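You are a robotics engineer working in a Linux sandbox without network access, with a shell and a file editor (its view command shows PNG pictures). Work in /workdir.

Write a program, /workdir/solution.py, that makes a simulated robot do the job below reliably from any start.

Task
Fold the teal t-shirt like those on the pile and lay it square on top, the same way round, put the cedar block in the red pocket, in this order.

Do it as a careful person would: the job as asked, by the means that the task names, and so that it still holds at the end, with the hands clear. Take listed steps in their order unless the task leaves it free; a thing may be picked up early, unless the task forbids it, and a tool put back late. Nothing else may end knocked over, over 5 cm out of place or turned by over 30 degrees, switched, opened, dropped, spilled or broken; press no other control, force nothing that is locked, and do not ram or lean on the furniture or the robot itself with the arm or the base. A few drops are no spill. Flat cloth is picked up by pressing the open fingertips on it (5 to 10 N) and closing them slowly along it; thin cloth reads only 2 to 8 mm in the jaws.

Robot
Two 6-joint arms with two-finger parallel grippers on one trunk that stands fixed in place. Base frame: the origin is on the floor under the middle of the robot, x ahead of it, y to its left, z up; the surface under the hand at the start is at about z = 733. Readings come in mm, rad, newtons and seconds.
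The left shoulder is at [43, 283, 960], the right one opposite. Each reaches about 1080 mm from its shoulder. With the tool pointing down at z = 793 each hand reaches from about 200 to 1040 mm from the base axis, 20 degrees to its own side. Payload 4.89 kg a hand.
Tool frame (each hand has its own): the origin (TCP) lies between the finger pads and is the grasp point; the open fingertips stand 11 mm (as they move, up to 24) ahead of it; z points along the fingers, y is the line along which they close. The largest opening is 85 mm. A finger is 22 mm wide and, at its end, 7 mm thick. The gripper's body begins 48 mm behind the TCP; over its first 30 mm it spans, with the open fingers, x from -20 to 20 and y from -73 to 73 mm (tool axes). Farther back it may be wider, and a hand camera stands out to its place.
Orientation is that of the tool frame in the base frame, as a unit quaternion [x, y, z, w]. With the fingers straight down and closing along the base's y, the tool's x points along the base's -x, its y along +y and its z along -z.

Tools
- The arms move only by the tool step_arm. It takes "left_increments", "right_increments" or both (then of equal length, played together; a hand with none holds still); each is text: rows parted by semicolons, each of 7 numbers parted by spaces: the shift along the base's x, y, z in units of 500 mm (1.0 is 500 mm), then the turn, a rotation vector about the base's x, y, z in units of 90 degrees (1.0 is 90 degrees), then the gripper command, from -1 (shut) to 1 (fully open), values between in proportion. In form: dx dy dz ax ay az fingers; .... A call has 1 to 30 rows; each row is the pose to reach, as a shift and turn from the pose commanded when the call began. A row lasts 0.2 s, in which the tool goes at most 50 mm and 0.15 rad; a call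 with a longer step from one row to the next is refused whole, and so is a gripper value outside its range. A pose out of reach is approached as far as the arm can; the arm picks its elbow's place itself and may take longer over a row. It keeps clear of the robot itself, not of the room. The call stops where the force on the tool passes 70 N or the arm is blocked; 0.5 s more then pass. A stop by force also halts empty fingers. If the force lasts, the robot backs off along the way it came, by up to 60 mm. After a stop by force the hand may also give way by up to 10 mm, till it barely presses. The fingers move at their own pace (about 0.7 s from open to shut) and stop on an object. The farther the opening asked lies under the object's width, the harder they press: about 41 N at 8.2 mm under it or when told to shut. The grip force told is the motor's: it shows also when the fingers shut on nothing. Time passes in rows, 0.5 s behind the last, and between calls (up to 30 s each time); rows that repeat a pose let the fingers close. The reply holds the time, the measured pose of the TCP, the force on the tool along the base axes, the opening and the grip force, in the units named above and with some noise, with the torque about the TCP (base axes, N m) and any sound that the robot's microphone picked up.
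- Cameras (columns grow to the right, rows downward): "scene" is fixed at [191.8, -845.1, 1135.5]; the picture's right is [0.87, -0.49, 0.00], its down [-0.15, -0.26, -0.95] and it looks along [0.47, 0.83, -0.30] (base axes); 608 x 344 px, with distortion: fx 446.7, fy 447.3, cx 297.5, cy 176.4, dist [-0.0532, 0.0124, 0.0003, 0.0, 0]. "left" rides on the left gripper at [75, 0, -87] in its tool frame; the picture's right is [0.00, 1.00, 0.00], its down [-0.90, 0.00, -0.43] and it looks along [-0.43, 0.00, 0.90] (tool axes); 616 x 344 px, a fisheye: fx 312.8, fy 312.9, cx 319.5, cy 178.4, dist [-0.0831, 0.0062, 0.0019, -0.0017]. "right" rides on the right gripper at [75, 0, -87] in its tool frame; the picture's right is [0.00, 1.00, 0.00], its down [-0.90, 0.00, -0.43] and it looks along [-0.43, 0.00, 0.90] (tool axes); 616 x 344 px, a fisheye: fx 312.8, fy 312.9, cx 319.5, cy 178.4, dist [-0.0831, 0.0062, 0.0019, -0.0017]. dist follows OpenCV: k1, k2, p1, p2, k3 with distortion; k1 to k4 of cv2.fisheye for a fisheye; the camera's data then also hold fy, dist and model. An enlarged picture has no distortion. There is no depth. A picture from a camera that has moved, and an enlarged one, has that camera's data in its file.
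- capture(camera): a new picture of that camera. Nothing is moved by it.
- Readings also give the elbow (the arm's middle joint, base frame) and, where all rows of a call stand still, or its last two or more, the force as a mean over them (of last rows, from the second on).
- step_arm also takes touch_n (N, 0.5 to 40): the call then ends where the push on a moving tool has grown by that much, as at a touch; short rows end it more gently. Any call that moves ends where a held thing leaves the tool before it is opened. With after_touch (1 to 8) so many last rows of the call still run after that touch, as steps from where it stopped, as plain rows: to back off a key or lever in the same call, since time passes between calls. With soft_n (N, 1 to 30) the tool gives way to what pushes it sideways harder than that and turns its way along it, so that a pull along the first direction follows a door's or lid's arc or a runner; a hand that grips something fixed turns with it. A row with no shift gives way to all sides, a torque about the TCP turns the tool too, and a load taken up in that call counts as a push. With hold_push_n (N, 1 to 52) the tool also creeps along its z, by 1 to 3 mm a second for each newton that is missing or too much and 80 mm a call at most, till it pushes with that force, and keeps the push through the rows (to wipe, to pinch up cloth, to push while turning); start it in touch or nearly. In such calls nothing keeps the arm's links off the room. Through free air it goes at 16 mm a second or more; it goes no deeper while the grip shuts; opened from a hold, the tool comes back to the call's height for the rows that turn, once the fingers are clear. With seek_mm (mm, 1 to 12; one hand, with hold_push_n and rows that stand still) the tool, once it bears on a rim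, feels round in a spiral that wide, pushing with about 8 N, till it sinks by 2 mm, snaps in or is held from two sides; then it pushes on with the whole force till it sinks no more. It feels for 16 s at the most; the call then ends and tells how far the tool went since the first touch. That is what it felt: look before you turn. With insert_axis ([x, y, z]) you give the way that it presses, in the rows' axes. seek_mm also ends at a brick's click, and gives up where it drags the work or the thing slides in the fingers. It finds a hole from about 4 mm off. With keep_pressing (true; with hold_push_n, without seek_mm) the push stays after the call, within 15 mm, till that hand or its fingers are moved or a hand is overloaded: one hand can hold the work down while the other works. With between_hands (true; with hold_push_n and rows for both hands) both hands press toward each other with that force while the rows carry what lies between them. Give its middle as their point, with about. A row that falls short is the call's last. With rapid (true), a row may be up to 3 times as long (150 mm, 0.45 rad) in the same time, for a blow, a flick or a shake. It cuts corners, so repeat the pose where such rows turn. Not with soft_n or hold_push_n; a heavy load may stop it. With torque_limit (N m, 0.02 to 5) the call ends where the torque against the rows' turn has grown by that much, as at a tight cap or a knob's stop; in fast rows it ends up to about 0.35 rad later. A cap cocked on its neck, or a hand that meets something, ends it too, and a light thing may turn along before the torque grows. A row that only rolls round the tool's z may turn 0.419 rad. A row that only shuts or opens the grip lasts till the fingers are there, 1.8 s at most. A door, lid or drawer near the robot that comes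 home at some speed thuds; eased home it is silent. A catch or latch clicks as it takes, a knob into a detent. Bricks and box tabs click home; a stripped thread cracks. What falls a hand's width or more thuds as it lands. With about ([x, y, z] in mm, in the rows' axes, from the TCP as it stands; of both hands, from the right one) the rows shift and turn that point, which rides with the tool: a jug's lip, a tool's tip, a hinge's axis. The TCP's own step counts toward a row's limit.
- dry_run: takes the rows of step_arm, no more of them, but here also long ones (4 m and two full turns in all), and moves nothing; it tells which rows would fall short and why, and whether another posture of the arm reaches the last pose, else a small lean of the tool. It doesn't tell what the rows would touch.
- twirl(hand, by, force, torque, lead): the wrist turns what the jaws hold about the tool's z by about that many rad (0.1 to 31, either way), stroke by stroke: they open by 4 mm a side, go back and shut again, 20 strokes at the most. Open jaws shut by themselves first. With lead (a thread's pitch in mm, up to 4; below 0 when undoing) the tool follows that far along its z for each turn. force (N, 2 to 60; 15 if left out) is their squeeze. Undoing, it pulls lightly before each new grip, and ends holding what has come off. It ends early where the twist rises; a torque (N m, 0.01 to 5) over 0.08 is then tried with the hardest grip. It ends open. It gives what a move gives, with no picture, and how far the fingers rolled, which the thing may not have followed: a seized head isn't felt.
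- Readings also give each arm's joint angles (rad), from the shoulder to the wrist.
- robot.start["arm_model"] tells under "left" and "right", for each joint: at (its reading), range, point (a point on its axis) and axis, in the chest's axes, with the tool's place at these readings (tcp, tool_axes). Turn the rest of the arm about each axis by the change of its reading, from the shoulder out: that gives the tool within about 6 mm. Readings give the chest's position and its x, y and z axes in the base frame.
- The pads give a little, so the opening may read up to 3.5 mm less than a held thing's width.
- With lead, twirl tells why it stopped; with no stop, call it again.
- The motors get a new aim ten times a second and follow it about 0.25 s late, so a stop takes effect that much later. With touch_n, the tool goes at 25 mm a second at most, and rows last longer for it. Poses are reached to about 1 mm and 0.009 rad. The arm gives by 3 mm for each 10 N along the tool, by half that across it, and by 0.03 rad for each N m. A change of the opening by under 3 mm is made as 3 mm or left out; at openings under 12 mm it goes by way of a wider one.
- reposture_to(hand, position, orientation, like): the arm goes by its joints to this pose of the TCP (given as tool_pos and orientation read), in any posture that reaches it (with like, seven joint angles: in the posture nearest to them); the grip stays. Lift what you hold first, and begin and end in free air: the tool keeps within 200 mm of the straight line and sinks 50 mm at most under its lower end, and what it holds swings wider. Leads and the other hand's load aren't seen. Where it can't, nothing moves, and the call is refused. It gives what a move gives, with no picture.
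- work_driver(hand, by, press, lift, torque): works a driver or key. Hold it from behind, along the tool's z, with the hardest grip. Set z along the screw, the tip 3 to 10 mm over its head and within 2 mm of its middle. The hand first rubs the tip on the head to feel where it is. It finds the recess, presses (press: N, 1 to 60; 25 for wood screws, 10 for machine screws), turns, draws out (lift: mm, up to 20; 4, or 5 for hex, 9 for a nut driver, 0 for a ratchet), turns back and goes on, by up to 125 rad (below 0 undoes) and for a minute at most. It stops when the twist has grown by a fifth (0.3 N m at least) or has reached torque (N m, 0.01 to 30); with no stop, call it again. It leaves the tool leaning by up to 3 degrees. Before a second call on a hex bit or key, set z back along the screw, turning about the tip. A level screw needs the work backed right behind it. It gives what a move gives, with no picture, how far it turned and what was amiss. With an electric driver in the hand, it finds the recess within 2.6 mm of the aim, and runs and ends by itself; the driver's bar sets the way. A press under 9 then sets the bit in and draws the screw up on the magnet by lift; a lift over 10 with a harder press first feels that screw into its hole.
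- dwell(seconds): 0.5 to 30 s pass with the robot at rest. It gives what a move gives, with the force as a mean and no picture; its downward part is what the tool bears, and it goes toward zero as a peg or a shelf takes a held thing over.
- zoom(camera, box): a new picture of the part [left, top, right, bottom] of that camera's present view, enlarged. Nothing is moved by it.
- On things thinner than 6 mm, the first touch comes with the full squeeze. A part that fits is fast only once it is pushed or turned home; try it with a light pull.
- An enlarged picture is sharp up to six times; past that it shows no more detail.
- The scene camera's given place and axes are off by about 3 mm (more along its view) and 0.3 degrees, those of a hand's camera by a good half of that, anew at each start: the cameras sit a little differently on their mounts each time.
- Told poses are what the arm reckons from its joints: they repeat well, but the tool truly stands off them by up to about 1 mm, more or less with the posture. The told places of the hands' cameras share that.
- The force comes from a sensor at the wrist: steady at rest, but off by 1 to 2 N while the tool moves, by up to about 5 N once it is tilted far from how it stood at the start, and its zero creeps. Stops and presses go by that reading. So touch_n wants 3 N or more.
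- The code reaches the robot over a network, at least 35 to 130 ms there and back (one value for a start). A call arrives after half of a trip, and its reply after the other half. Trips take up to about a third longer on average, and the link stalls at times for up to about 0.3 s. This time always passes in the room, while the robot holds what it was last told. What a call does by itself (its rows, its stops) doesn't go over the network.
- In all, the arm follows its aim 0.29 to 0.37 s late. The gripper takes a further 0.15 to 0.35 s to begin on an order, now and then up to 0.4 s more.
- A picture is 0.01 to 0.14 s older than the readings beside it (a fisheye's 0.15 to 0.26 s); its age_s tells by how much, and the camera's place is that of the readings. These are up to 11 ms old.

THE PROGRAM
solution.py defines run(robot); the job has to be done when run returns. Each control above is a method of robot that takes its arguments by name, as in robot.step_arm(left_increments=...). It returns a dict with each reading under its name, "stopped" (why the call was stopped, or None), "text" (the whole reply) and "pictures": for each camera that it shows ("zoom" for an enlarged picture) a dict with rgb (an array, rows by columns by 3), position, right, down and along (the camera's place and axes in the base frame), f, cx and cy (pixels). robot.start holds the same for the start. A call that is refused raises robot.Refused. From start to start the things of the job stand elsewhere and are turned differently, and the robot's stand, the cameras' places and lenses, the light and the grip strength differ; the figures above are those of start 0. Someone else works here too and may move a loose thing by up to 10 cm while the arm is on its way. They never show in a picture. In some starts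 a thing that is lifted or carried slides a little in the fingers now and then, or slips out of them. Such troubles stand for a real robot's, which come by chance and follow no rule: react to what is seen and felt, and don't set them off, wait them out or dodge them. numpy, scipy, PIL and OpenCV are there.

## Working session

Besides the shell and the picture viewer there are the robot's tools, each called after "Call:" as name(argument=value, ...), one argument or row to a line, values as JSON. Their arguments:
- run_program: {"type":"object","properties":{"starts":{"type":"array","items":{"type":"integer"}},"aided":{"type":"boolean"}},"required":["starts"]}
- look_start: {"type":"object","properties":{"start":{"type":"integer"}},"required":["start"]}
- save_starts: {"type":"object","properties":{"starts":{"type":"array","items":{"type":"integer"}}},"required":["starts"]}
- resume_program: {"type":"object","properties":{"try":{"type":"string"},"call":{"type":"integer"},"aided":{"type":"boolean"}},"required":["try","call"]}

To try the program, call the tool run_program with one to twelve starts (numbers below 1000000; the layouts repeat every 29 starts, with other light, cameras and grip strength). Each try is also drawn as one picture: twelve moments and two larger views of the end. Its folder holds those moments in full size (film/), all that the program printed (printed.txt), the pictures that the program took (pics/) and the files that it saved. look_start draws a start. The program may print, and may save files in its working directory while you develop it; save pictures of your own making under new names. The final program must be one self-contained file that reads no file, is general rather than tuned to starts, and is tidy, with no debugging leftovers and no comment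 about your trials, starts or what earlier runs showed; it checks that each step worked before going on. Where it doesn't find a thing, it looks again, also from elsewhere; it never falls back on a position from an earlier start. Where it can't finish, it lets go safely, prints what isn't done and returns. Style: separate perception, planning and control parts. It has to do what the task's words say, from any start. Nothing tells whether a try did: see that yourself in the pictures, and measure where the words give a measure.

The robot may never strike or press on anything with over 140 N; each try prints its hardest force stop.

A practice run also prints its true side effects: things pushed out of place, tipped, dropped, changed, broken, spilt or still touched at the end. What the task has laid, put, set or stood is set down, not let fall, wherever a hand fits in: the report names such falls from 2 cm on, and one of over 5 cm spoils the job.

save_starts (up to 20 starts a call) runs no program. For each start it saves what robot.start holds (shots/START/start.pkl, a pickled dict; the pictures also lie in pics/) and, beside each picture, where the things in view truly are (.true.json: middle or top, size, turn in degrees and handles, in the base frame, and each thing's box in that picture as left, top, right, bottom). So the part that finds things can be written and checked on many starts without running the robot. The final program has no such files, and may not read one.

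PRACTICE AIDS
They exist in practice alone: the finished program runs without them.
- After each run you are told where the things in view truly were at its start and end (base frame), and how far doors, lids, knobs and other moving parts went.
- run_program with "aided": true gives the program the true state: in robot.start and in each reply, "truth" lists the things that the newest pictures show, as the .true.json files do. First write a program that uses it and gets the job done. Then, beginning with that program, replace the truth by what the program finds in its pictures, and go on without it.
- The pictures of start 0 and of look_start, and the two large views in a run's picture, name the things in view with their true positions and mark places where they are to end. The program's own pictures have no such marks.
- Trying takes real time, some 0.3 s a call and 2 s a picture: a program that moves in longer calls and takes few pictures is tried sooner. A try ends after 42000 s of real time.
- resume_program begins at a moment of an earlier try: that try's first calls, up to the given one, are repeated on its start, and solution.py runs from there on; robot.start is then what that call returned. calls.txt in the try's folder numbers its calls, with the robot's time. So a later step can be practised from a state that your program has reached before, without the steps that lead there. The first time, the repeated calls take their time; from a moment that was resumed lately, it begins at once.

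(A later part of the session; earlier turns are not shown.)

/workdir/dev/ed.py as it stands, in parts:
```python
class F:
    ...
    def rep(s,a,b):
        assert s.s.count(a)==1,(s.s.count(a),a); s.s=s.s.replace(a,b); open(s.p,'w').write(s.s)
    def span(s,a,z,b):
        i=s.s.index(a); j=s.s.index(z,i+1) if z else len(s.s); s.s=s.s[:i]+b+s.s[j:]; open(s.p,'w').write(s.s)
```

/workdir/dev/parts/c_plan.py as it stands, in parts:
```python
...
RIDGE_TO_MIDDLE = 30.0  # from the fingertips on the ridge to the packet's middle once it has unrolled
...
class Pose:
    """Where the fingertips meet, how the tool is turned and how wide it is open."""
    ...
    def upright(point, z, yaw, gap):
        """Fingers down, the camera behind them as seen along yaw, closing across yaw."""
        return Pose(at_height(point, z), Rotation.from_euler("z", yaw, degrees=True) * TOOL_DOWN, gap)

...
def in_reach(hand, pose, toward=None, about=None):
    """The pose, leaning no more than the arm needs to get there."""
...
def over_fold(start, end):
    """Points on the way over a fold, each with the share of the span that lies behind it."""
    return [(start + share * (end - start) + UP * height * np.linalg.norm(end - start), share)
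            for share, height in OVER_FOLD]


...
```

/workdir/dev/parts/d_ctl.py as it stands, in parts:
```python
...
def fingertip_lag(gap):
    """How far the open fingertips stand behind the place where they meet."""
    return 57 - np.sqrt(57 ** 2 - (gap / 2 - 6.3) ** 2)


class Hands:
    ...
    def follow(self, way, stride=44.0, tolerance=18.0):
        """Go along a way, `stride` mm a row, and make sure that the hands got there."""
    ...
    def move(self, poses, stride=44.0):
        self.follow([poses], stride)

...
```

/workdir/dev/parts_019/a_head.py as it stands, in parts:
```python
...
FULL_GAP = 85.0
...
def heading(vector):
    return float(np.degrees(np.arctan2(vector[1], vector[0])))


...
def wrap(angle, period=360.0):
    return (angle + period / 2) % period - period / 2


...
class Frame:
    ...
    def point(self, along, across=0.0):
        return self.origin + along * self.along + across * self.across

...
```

```bash
cd /workdir; cat dev/r0.py dev/r1.py dev/tail.py dev/build.py dev/ed.py dev/show.py; cat dev/fake.py
```

```text
def Z(tag):
    P=job.look_at_pile(job.pile.frame.origin); v=TopView(P,job.pile_z+14,job.pile.frame,(150,240),1.); im=np.ascontiguousarray(v.rgb[::-1,::-1]); cv2.rectangle(im,(150,42),(330,258),(255,0,255),1); _add(im,tag)
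    t=_truth(job); L=lambda p:np.round(job.pile.frame.local(np.array(p)[...,:2])).astype(int).tolist()
    _log(tag,'mid %.0f top %.0f'%(t['centre'][2]-job.z-40,t['top_z']-job.z-40),'c',L(t['centre']),'neck',L(t['neck']),'hem',L(t['own_corners'][:2]),'cor',L(t['corners']))
yaw=heading(job.pile.frame.along)
def at(a,c,hh,g): return {'left':Pose.upright(job.pile.frame.point(a,c),job.pile_z+hh-fingertip_lag(g),yaw,g)}
def Z(tag):
    P=job.look_at_pile(job.pile.frame.origin); v=TopView(P,job.pile_z+14,job.pile.frame,(150,240),1.); im=np.ascontiguousarray(v.rgb[::-1,::-1]); cv2.rectangle(im,(150,42),(330,258),(255,0,255),1); _add(im,tag)
    t=_truth(job); L=lambda p:np.round(job.pile.frame.local(np.array(p)[...,:2])).astype(int).tolist()
    _log(tag,'mid %.0f top %.0f'%(t['centre'][2]-job.z-40,t['top_z']-job.z-40),'c',L(t['centre']),'neck',L(t['neck']),'hem',L(t['own_corners'][:2]),'cor',L(t['corners']))
yaw=heading(job.pile.frame.along)
def at(a,c,hh,g): return {'left':Pose.upright(job.pile.frame.point(a,c),job.pile_z+hh-fingertip_lag(g),yaw,g)}
def pat(L,d=2): h.move(at(*L[0],90,85)); h.follow([at(a,c,hh,85) for a,c in L for hh in (55,d,d,55)],28)
pat([(52,-42),(52,42),(84,30),(84,0),(84,-30),(52,-14),(52,14)])
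Z('far')
pat([(15,34),(15,0),(15,-34),(-22,-34),(-22,0),(-22,34),(-58,34),(-58,-34),(-89,-34),(-89,0),(-89,34)])
Z('near')
for a in (55,80):
    h.follow([at(a,0,60,30),at(a,0,5,30),at(a,0,5,30)]+[at(a,0,5,g) for g in (45,60,75)]+[at(a,0,60,75)],25)
Z('spread')
pat([(66,-22),(66,22),(30,22),(30,-22),(-40,-22),(-40,22),(-80,22),(-80,-22)],-3)
Z('again')


# ---- development only
import os as _os, re as _re, time as _time, pickle as _pickle, traceback as _tb
_START=int((_re.findall(r'start(\d+)',_os.getcwd()) or [0])[-1]); _LOG=open('log.txt','w'); _T0=_time.time(); _tiles=[]; _J=[]; _S=[]
def _log(*a): _LOG.write(' '.join(str(np.round(x,1).tolist()) if isinstance(x,(np.ndarray,float,np.floating)) else str(x) for x in a)+'\n'); _LOG.flush()
def print(*a): _log('PRINT',*a); __import__('builtins').print(*a)
def _add(rgb,tag=''):
    rgb=np.clip(rgb,0,255).astype(np.uint8); h,w=rgb.shape[:2]; f=min(480/w,300/h)
    a=cv2.resize(rgb,(int(w*f),int(h*f)),interpolation=cv2.INTER_AREA); t=np.zeros((300,480,3),np.uint8); t[:a.shape[0],:a.shape[1]]=a
    cv2.putText(t,'%d:%d %s'%(_START,len(_tiles),tag),(3,20),0,.7,(255,255,0),2); _tiles.append(t); sh=_tiles+[t*0]*(-len(_tiles)%3)
    for k in range(0,len(sh),9): cv2.imwrite('sheet%d.jpg'%(k//9),np.vstack([np.hstack(sh[i:i+3]) for i in range(k,min(k+9,len(sh)),3)])[:,:,::-1])
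def _top(pics,z,c,span,tag=''): _add(TopView.around(pics,z,c,(span,span*1.6),span/150).rgb[::-1,::-1],tag)
def _zoom(at,size,tag=''):
    robot=_J[0].hands.robot; _S or _S.append((robot.start['pictures'] if 'scene' in robot.start['pictures'] else robot.capture(camera='scene')['pictures'])['scene']); c=_S[0]; d=np.array(at)-c['position']; z=d@c['along']; u=c['cx']+c['f']*(d@c['right'])/z; v=c['cy']+c['f']*(d@c['down'])/z
    H,W=c['rgb'].shape[:2]; w=min(c['f']*size/z,W/2-1); hh=min(w*.625,H/2-1); u=np.clip(u,w,W-w); v=np.clip(v,hh,H-hh)
    _add(robot.zoom(camera='scene',box=[int(u-w),int(v-hh),int(u+w),int(v+hh)])['pictures']['zoom']['rgb'],tag)
def _hook(owner,name,after=None,before=None):
    if not (hasattr(owner,name) if owner else name in globals()): return
    f=getattr(owner,name) if owner else globals()[name]
    def g(*a,**k):
        if before: before(*a)
        try: r=f(*a,**k)
        except Trouble as e:
            if not hasattr(e,'told'):
                e.told=1; rd=_J[0].hands.reading
                _log('TROUBLE',name,e,'t%.0f'%rd['t'],'>'.join('%s'%x.name for x in _tb.extract_tb(e.__traceback__)[1:]),[l[:200] for l in rd['text'].split('\n') if not _re.match(r'(left_|right_|t:|chest|.* joints allow)',l)])
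            raise
        if after: after(r,*a)
        return r
    setattr(owner,name,g) if owner else globals().__setitem__(name,g)
_hook(Job,'__init__',lambda r,j,*a:_J.append(j))
for _n in ('survey','fold_first_side','fold_second_side','fold_hem_up','lay_on_pile','pocket_block','move_block_on','smooth_stack','inspect_shirt'):
    _hook(Job,_n,lambda r,j,*a,n=_n:_log('done',n,'t%.0f w%.0f'%(j.hands.reading['t'],_time.time()-_T0)))
_hook(Job,'survey',lambda r,j:_log('survey z',j.z,'pile',j.pile_z-j.z,j.pile.frame.origin,heading(j.pile.frame.along),j.pile.length,j.pile.width))
_hook(Job,'choose_side',lambda r,j,s:_log('side',r.across,'sc %.3f'%j.scale,{k:round(v) for k,v in s.rumpled.items()}))
def _truth(j):
    if 'truth' not in j.hands.robot.start: return None
    return next((t for t in j.hands.robot.capture(camera='left')['truth'] if t['name']=='teal t-shirt'),None)
def _shirt(r,j,st,*a):
    th=SHIRT_VIEWS[st][0]; _top(j.seen,j.z+th,j.place,{3:270,4:230,6:160}.get(th,125)); t=th>3 and _truth(j)
    if t: _log('T%d mid %.0f top %.0f'%(th,t['centre'][2]-j.z,t['top_z']-j.z),*(['neck,hem',j.frame.local(np.array([t['neck'],*t['own_corners'][:2]])[:,:2])[:,0].round()] if th==13 else []))
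_hook(Job,'look_at_shirt',_shirt)
_hook(None,'read_one_side_in',lambda r,*a:_log('half',r[1],'turn',wrap(heading(r[0].along)-heading(_J[0].desk.across),180)))
_hook(None,'find_block_on_tray',lambda r,p,z,k:_log('tray',*([k.frame.local(r.frame.origin),'%.2f'%r.contrast] if r else [None])))
_hook(Hands,'_confirm_cloth',lambda r,h,hs:_log('grip',*['%s %.1f'%(x[0],h.gap(x)) for x in hs]))
_hook(None,'plan_pull',lambda r,*a:_log('pull',r))
_hook(None,'read_strip',lambda r,c,a:_log('strip %.0f hemw %.0f w %.0f'%(r.length,np.linalg.norm(r.corners[0]-r.corners[1]),r.width)))
_hook(None,'plan_ridge_grip',lambda r,p,z:(_log('packet',p.length,p.width),_zoom(at_height(p.frame.origin,z),190)))
_hook(Job,'look_at_block',lambda r,*a:_log('block',*([r.frame.origin,heading(r.frame.along),r.size,'%.2f'%r.contrast] if r else [None])))
def _stack(r,pictures,z,*a):
    j=_J[0]
    if j.frame is None: return
    r=cloth_near(TopView.around(pictures,z-4,j.pile.frame.origin,260),j.pile.frame.origin); _log('stack dz',z-j.pile_z,j.pile.overhang(r.points).round())
    v=TopView(_last[0],j.pile_z+10,j.pile.frame,(150,240),1.); im=np.ascontiguousarray(v.rgb[::-1,::-1]); a,b=int(j.pile.length/2),int(j.pile.width/2)
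    cv2.rectangle(im,(240-b,150-a),(240+b,150+a),(255,0,255),1); _add(im); _zoom(at_height(j.pile.frame.origin,j.pile_z),190)
    t=_truth(j); L=lambda p:np.round(j.pile.frame.local(np.array(p)[...,:2])).astype(int).tolist()
    if t: _log('TS mid %.0f top %.0f'%(t['centre'][2]-j.z-40,t['top_z']-j.z-40),'c',L(t['centre']),'neck',L(t['neck']),'hem',L(t['own_corners'][:2]),'cor',L(t['corners']))
_hook(Hands,'sink',lambda r,h,hand,d,*a:d==60 and r and _log('TRsink',hand,h.pose(hand).tip[2]-_J[0].z,h.reading[hand+'_ft_force']))
_last=[None]
_hook(Job,'look_at_pile',lambda r,*a:_last.__setitem__(0,r))
_hook(None,'collar_heading',_stack)
import glob,sys
s=''.join(open(f).read() for f in sorted(glob.glob('/workdir/dev/parts/*.py')))
if 'clean' not in sys.argv:
    s+=open('/workdir/dev/tail.py').read()
    if len(sys.argv)>1: s+='_V=%s.get(_START,{}); globals().update(_V); _log("var",*_V.values())\n'%sys.argv[1]
compile(s,'s','exec'); open('/workdir/solution.py','w').write(s)
class F:
    def __init__(s,p): s.p='/workdir/dev/'+({'a':'parts/a_head.py','b':'parts/b_see.py','c':'parts/c_plan.py','d':'parts/d_ctl.py','e':'parts/e_job.py','t':'tail.py'}[p]); s.s=open(s.p).read()
    def rep(s,a,b):
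        assert s.s.count(a)==1,(s.s.count(a),a); s.s=s.s.replace(a,b); open(s.p,'w').write(s.s)
    def span(s,a,z,b):
        i=s.s.index(a); j=s.s.index(z,i+1) if z else len(s.s); s.s=s.s[:i]+b+s.s[j:]; open(s.p,'w').write(s.s)
import sys,glob,cv2,numpy as np,os,re
last=sorted(glob.glob('/workdir/runs/*'))[-1]; pre=os.path.basename(last).split('_')[0]
ds=sorted(glob.glob(f'/workdir/runs/{pre}_*'),key=lambda d:int(re.findall(r'start(\d+)',d)[0])); rows=[]
pick=[int(x) for x in sys.argv[1].split(',')] if len(sys.argv)>1 and sys.argv[1]!='all' else None
pat=sys.argv[2] if len(sys.argv)>2 else '.'
for d in ds:
    print('#',os.path.basename(d)[9:],end=' ')
    if os.path.exists(d+'/log.txt'): print(''.join(re.sub(r"[\[\]{}',:]",'',l)[:260].rstrip()+'; ' for l in open(d+'/log.txt') if re.search(pat,l)))
    t=[]
    for f in sorted(glob.glob(d+'/sheet*.jpg')):
        im=cv2.imread(f); t+=[im[i:i+300,j:j+480] for i in range(0,len(im),300) for j in(0,480,960)]
    t=[x for x in t if x.mean()>2]
    if pick: t=[t[i] for i in pick if -len(t)<=i<len(t)]
    if t: rows.append(t)
n=max(map(len,rows)); rows=[np.hstack(t+[t[0]*0]*(n-len(t))) for t in rows]
if n<=2 and len(rows)>2:
    k=4//n; rows+=[rows[0]*0]*(-len(rows)%k); rows=[np.hstack(rows[i:i+k]) for i in range(0,len(rows),k)]
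im=np.vstack(rows); f=min(1,1900/im.shape[1],1600/im.shape[0])
cv2.imwrite('/workdir/dev/v.jpg',cv2.resize(im,None,fx=f,fy=f,interpolation=cv2.INTER_AREA))
# replays an earlier run's pictures with ideal motion: catches plain code errors
import sys,glob,os,pickle,numpy as np
sys.path.insert(0,'/workdir/dev')
from geo import loadpic
from scipy.spatial.transform import Rotation as R
run=sys.argv[1]; os.makedirs('/tmp/f_start1',exist_ok=True); os.chdir('/tmp/f_start1')
import types; S=types.ModuleType('sol'); sys.modules['sol']=S; exec(compile(open('/workdir/solution.py').read(),'solution.py','exec'),S.__dict__)
Z=float([l for l in open(run+'/log.txt') if l.startswith('survey')][0].split()[2])
class Robot:
    class Refused(Exception): pass
    def __init__(s):
        s.start=pickle.load(open('/workdir/shots/1/start.pkl','rb')); s.start.pop('truth',0); s.r=dict(s.start,stopped=None); s.p={h:[f for f in sorted(glob.glob(f'{run}/pics/*_{h}.png'))][1:] for h in S.HANDS}
    def step_arm(s,touch_n=None,**k):
        r=s.r=dict(s.r,stopped='touch' if touch_n else None)
        for h in S.HANDS:
            if h+'_increments' in k:
                a=np.array([[float(x) for x in l.split()] for l in k[h+'_increments'].split(';')]); assert len(a)<=30
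                d=np.diff(np.vstack([np.zeros(7),a]),axis=0); assert np.linalg.norm(d[:,:3],axis=1).max()<=.1,'long row'
                p=np.array(r[h+'_tool_pos'])+a[-1,:3]*500
                if touch_n: p[2]=max(p[2],Z+26.3)
                r[h+'_tool_pos']=p; r[h+'_orientation']=(R.from_rotvec(a[-1,3:6]*np.pi/2)*R.from_quat(r[h+'_orientation'])).as_quat()
                g=(a[-1,6]+1)*42.5; r[h+'_finger_gap']=3 if g<1 else g+12 if S._J[0].block_place is not None and g<29 else g
        r['t']+=len(a)*.2+.6; return r
    def dwell(s,seconds): return s.r
    def capture(s,camera):
        p=np.array(s.r[camera+'_tool_pos'])+R.from_quat(s.r[camera+'_orientation']).apply([75,0,-87]); L=s.p[camera]
        k=min(range(min(4,len(L))),key=lambda i:np.linalg.norm(np.array(loadpic(L[i])['position'])-p)+12*i); c=loadpic(L.pop(k) if len(L)>1 else L[0]); return {'pictures':{camera:c}}
    def zoom(s,**k): return {'pictures':{'zoom':{'rgb':np.ones((30,40,3))*9}}}
S.run(Robot()); print(open('log.txt').read())
```

```bash
cd /workdir/dev; cp -r parts parts_021; cat var.py; python3 - <<'E'
from ed import F
d=F('d')
d.rep('''def fingertip_lag(gap):
    """How far the open fingertips stand behind the place where they meet."""
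    return 57 - np.sqrt(57 ** 2 - (gap / 2 - 6.3) ** 2)


''','')
c=F('c')
c.rep('''def reaches(hand, pose):''','''def fingertip_lag(gap):
    """How far the open fingertips stand behind the place where they meet."""
    return 57 - np.sqrt(57 ** 2 - (gap / 2 - 6.3) ** 2)


def reaches(hand, pose):''')
c.span('def plan_pats','def plan_block_grip','''def plan_smoothing(pile, z):
    """Pat the top of the pile flat with open fingertips, spread its collar, and pat it once more."""
    yaw = wrap(heading(pile.frame.along), 180)

    def tips(along, across, height, gap=FULL_GAP):
        pose = Pose.upright(pile.frame.point(along, across), z + height - fingertip_lag(gap), yaw, gap)
        return {"left": in_reach("left", pose)}

    def pats(rows, low):
        return [tips(along, across, height) for along, places in rows for across in places
                for height in (55, low, low, 55)]

    stroke = ((60, 30), (5, 30), (5, 30), (5, 45), (5, 60), (5, 75), (60, 75))
    spreading = [tips(along, 0, height, gap) for along in (55, 80) for height, gap in stroke]
    return [tips(52, -42, 90), *pats(FIRST_PATS, 2), *spreading, *pats(LAST_PATS, -3)]


''')
c.rep('''BLOCK_GRIP_HEIGHT = 10.0''','''# Where the top of the pile is patted, as (way from its middle toward the collar, places across).
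FIRST_PATS = ((52, (-42, 42)), (84, (30, 0, -30)), (52, (-14, 14)), (15, (34, 0, -34)),
              (-22, (-34, 0, 34)), (-58, (34, -34)), (-89, (-34, 0, 34)))
LAST_PATS = ((66, (-22, 22)), (30, (22, -22)), (-40, (-22, 22)), (-80, (22, -22)))

BLOCK_GRIP_HEIGHT = 10.0''')
c.rep('''# The way that carries an edge over a fold and lays it out taut, as (way on, height) in shares of its span.
OVER_FOLD = ((0, 0), (0.1, 0.13), (0.28, 0.29), (0.46, 0.33), (0.68, 0.19), (0.9, 0.03), (1, 0))
''','''# The ways that carry an edge over a fold, as (way on, height) in shares of their span.
SIDE_ARC = ((0, 0), (0.1, 0.13), (0.28, 0.29), (0.46, 0.33), (0.68, 0.19), (0.9, 0.03), (1, 0))
HEM_ARC = ((0.1, 0.14), (0.28, 0.32), (0.48, 0.42), (0.7, 0.27), (0.9, 0.06), (1, 0))
''')
c.rep('def over_fold(start, end):','def over_fold(start, end, arc):')
c.rep('for share, height in OVER_FOLD]','for share, height in arc]')
c.rep('way = [{} for _ in OVER_FOLD]','way = [{} for _ in SIDE_ARC]')
c.rep('zip(way, over_fold(start, end))','zip(way, over_fold(start, end, SIDE_ARC))')
c.rep('over_fold(start, end)[1:]','over_fold(start, end, HEM_ARC)')
c.rep('end = pile.frame.point(-RIDGE_TO_MIDDLE)','end = pile.frame.point(-RIDGE_TO_MIDDLE - 0.4 * (packet.length - pile.length))')
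e=F('e')
e.span('        pats = plan_pats','        middle = self.pile.frame.origin','''        above, *way = plan_smoothing(self.pile, self.pile_z)
        self.hands.move(above)
        self.hands.follow(way, 28)
''')
E
cd ..; python3 dev/build.py; python3 dev/fake.py /workdir/runs/019_start121 | cut -c1-200; grep -h -E '^(packet|survey)' runs/019_*/log.txt
```

```text
import subprocess,sys
def build(starts,*groups):
    V={s:{} for s in starts}
    for names,vals in groups:
        for k,s in enumerate(starts): V[s].update(zip(names.split(),vals[k%len(vals)]))
    subprocess.run(['python3','/workdir/dev/build.py',repr(V)],check=True); print(starts)
Not done: the block is not in the pocket (it got away again and again).
done survey t22 w1
survey z 737.2 pile 42.0 [675.9, 376.9] -6.4 216.4 180.5
side [0.0, -1.0] sc 1.000 {1: 2, -1: 0}
grip l 3.0 r 3.0
done fold_first_side t48 w1
done inspect_shirt t51 w1
half 94.6 turn -1.9
pull 70.0
grip l 3.0 r 3.0
done fold_second_side t71 w1
done inspect_shirt t74 w2
strip 425 hemw 199 w 187
grip l 3.0 r 3.0
done fold_hem_up t95 w2
done inspect_shirt t97 w2
packet 214.1 195.7
grip l 3.0
done lay_on_pile t128 w2
stack dz 20.0 [-2.0, 0.0, 7.0, 8.0]
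done smooth_stack t184 w2
block [677.0, -338.0] 83.0 (40, 26, 28) 0.49
TRsink right 10.0 [0.0, 0.0, 0.0]
done move_block_on t210 w3
block None
block [849.1, -278.3] -15.0 (28, 26, 40) 0.18
TROUBLE move_block_on the block has been moved t224 move_block_on>pick_block []
block [852.5, -274.1] 68.0 (28, 26, 40) 0.18
TROUBLE move_block_on the block has been moved t234 move_block_on>pick_block []
block None
block [849.1, -278.3] -15.0 (28, 26, 40) 0.18
TROUBLE move_block_on the block has been moved t249 move_block_on>pick_block []
block [852.5, -274.1] 68.0 (28, 26, 40) 0.18
TROUBLE move_block_on the block has been moved t259 move_block_on>pick_block []
block None
block [849.1, -278.3] -15.0 (28, 26, 40) 0.18
TROUBLE move_block_on the block has been moved t275 move_block_on>pick_block []
block [852.5, -274.1] 68.0 (28, 26, 40) 0.18
TROUBLE move_block_on the block has been moved t284 move_block_on>pick_block []
block None
block [849.1, -278.3] -15.0 (28, 26, 40) 0.18
TROUBLE move_block_on the block has been moved t300 move_block_on>pick_block []
block [852.5, -274.1] 68.0 (28, 26, 40) 0.18
TROUBLE move_block_on the block has been moved t309 move_block_on>pick_block []
TROUBLE pocket_block it got away again and again t313 pocket_block []
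PRINT Not done: the block is not in the pocket (it got away again and again).

survey z 737.2 pile 42.0 [675.9, 376.9] -6.4 216.4 180.5
packet 214.2 195.7
survey z 730.6 pile 40.0 [613.1, 451.0] 6.7 214.2 180.5
packet 221.5 183.6
survey z 735.7 pile 42.0 [825.2, 322.9] -1.7 213.7 177.5
packet 207.5 187.4
survey z 730.8 pile 42.0 [681.4, 462.6] -1.9 216.2 180.3
packet 224.3 187.5
survey z 729.7 pile 42.0 [781.3, 314.8] -2.5 216.0 180.2
packet 206.2 190.4
survey z 730.7 pile 42.0 [650.3, 430.7] 4.0 217.0 181.8
packet 217.3 200.1
survey z 728.5 pile 42.0 [796.5, 391.8] -7.5 217.8 181.8
packet 225.5 188.0
survey z 739.1 pile 38.0 [800.1, 523.3] 2.4 213.8 178.6
packet 216.1 180.8
survey z 729.6 pile 40.0 [624.2, 577.2] 4.7 214.8 179.4
packet 219.8 178.6
survey z 734.4 pile 40.0 [577.8, 527.1] 3.1 215.4 180.5
packet 217.2 185.1
survey z 720.3 pile 42.0 [549.9, 601.7] 9.2 215.4 181.7
packet 213.9 181.0
survey z 720.7 pile 42.0 [645.8, 387.5] -5.9 215.6 180.2
packet 223.6 184.9
```

```bash
cd /workdir/dev; python3 - <<'E'
from ed import F
c=F('c')
c.rep('end = pile.frame.point(-RIDGE_TO_MIDDLE - 0.4 * (packet.length - pile.length))','end = pile.frame.point(-RIDGE_TO_MIDDLE)')
E
cd ..; python3 dev/build.py; python3 dev/fake.py /workdir/runs/013_start30 | cut -c1-200 | tail -12
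```

```text
TROUBLE move_block_on the red pocket was not found t296 move_block_on>locate_pocket []
block [537.1, 6.0] 94.0 (40, 28, 26) 0.20
TROUBLE move_block_on the red pocket was not found t309 move_block_on>locate_pocket []
block [537.1, 6.0] 94.0 (40, 28, 26) 0.20
TROUBLE move_block_on the red pocket was not found t321 move_block_on>locate_pocket []
block [537.1, 6.0] 94.0 (40, 28, 26) 0.20
TROUBLE move_block_on the red pocket was not found t334 move_block_on>locate_pocket []
block [537.1, 6.0] 94.0 (40, 28, 26) 0.20
TROUBLE move_block_on the red pocket was not found t347 move_block_on>locate_pocket []
TROUBLE pocket_block it got away again and again t348 pocket_block []
PRINT Not done: the block is not in the pocket (it got away again and again).
```

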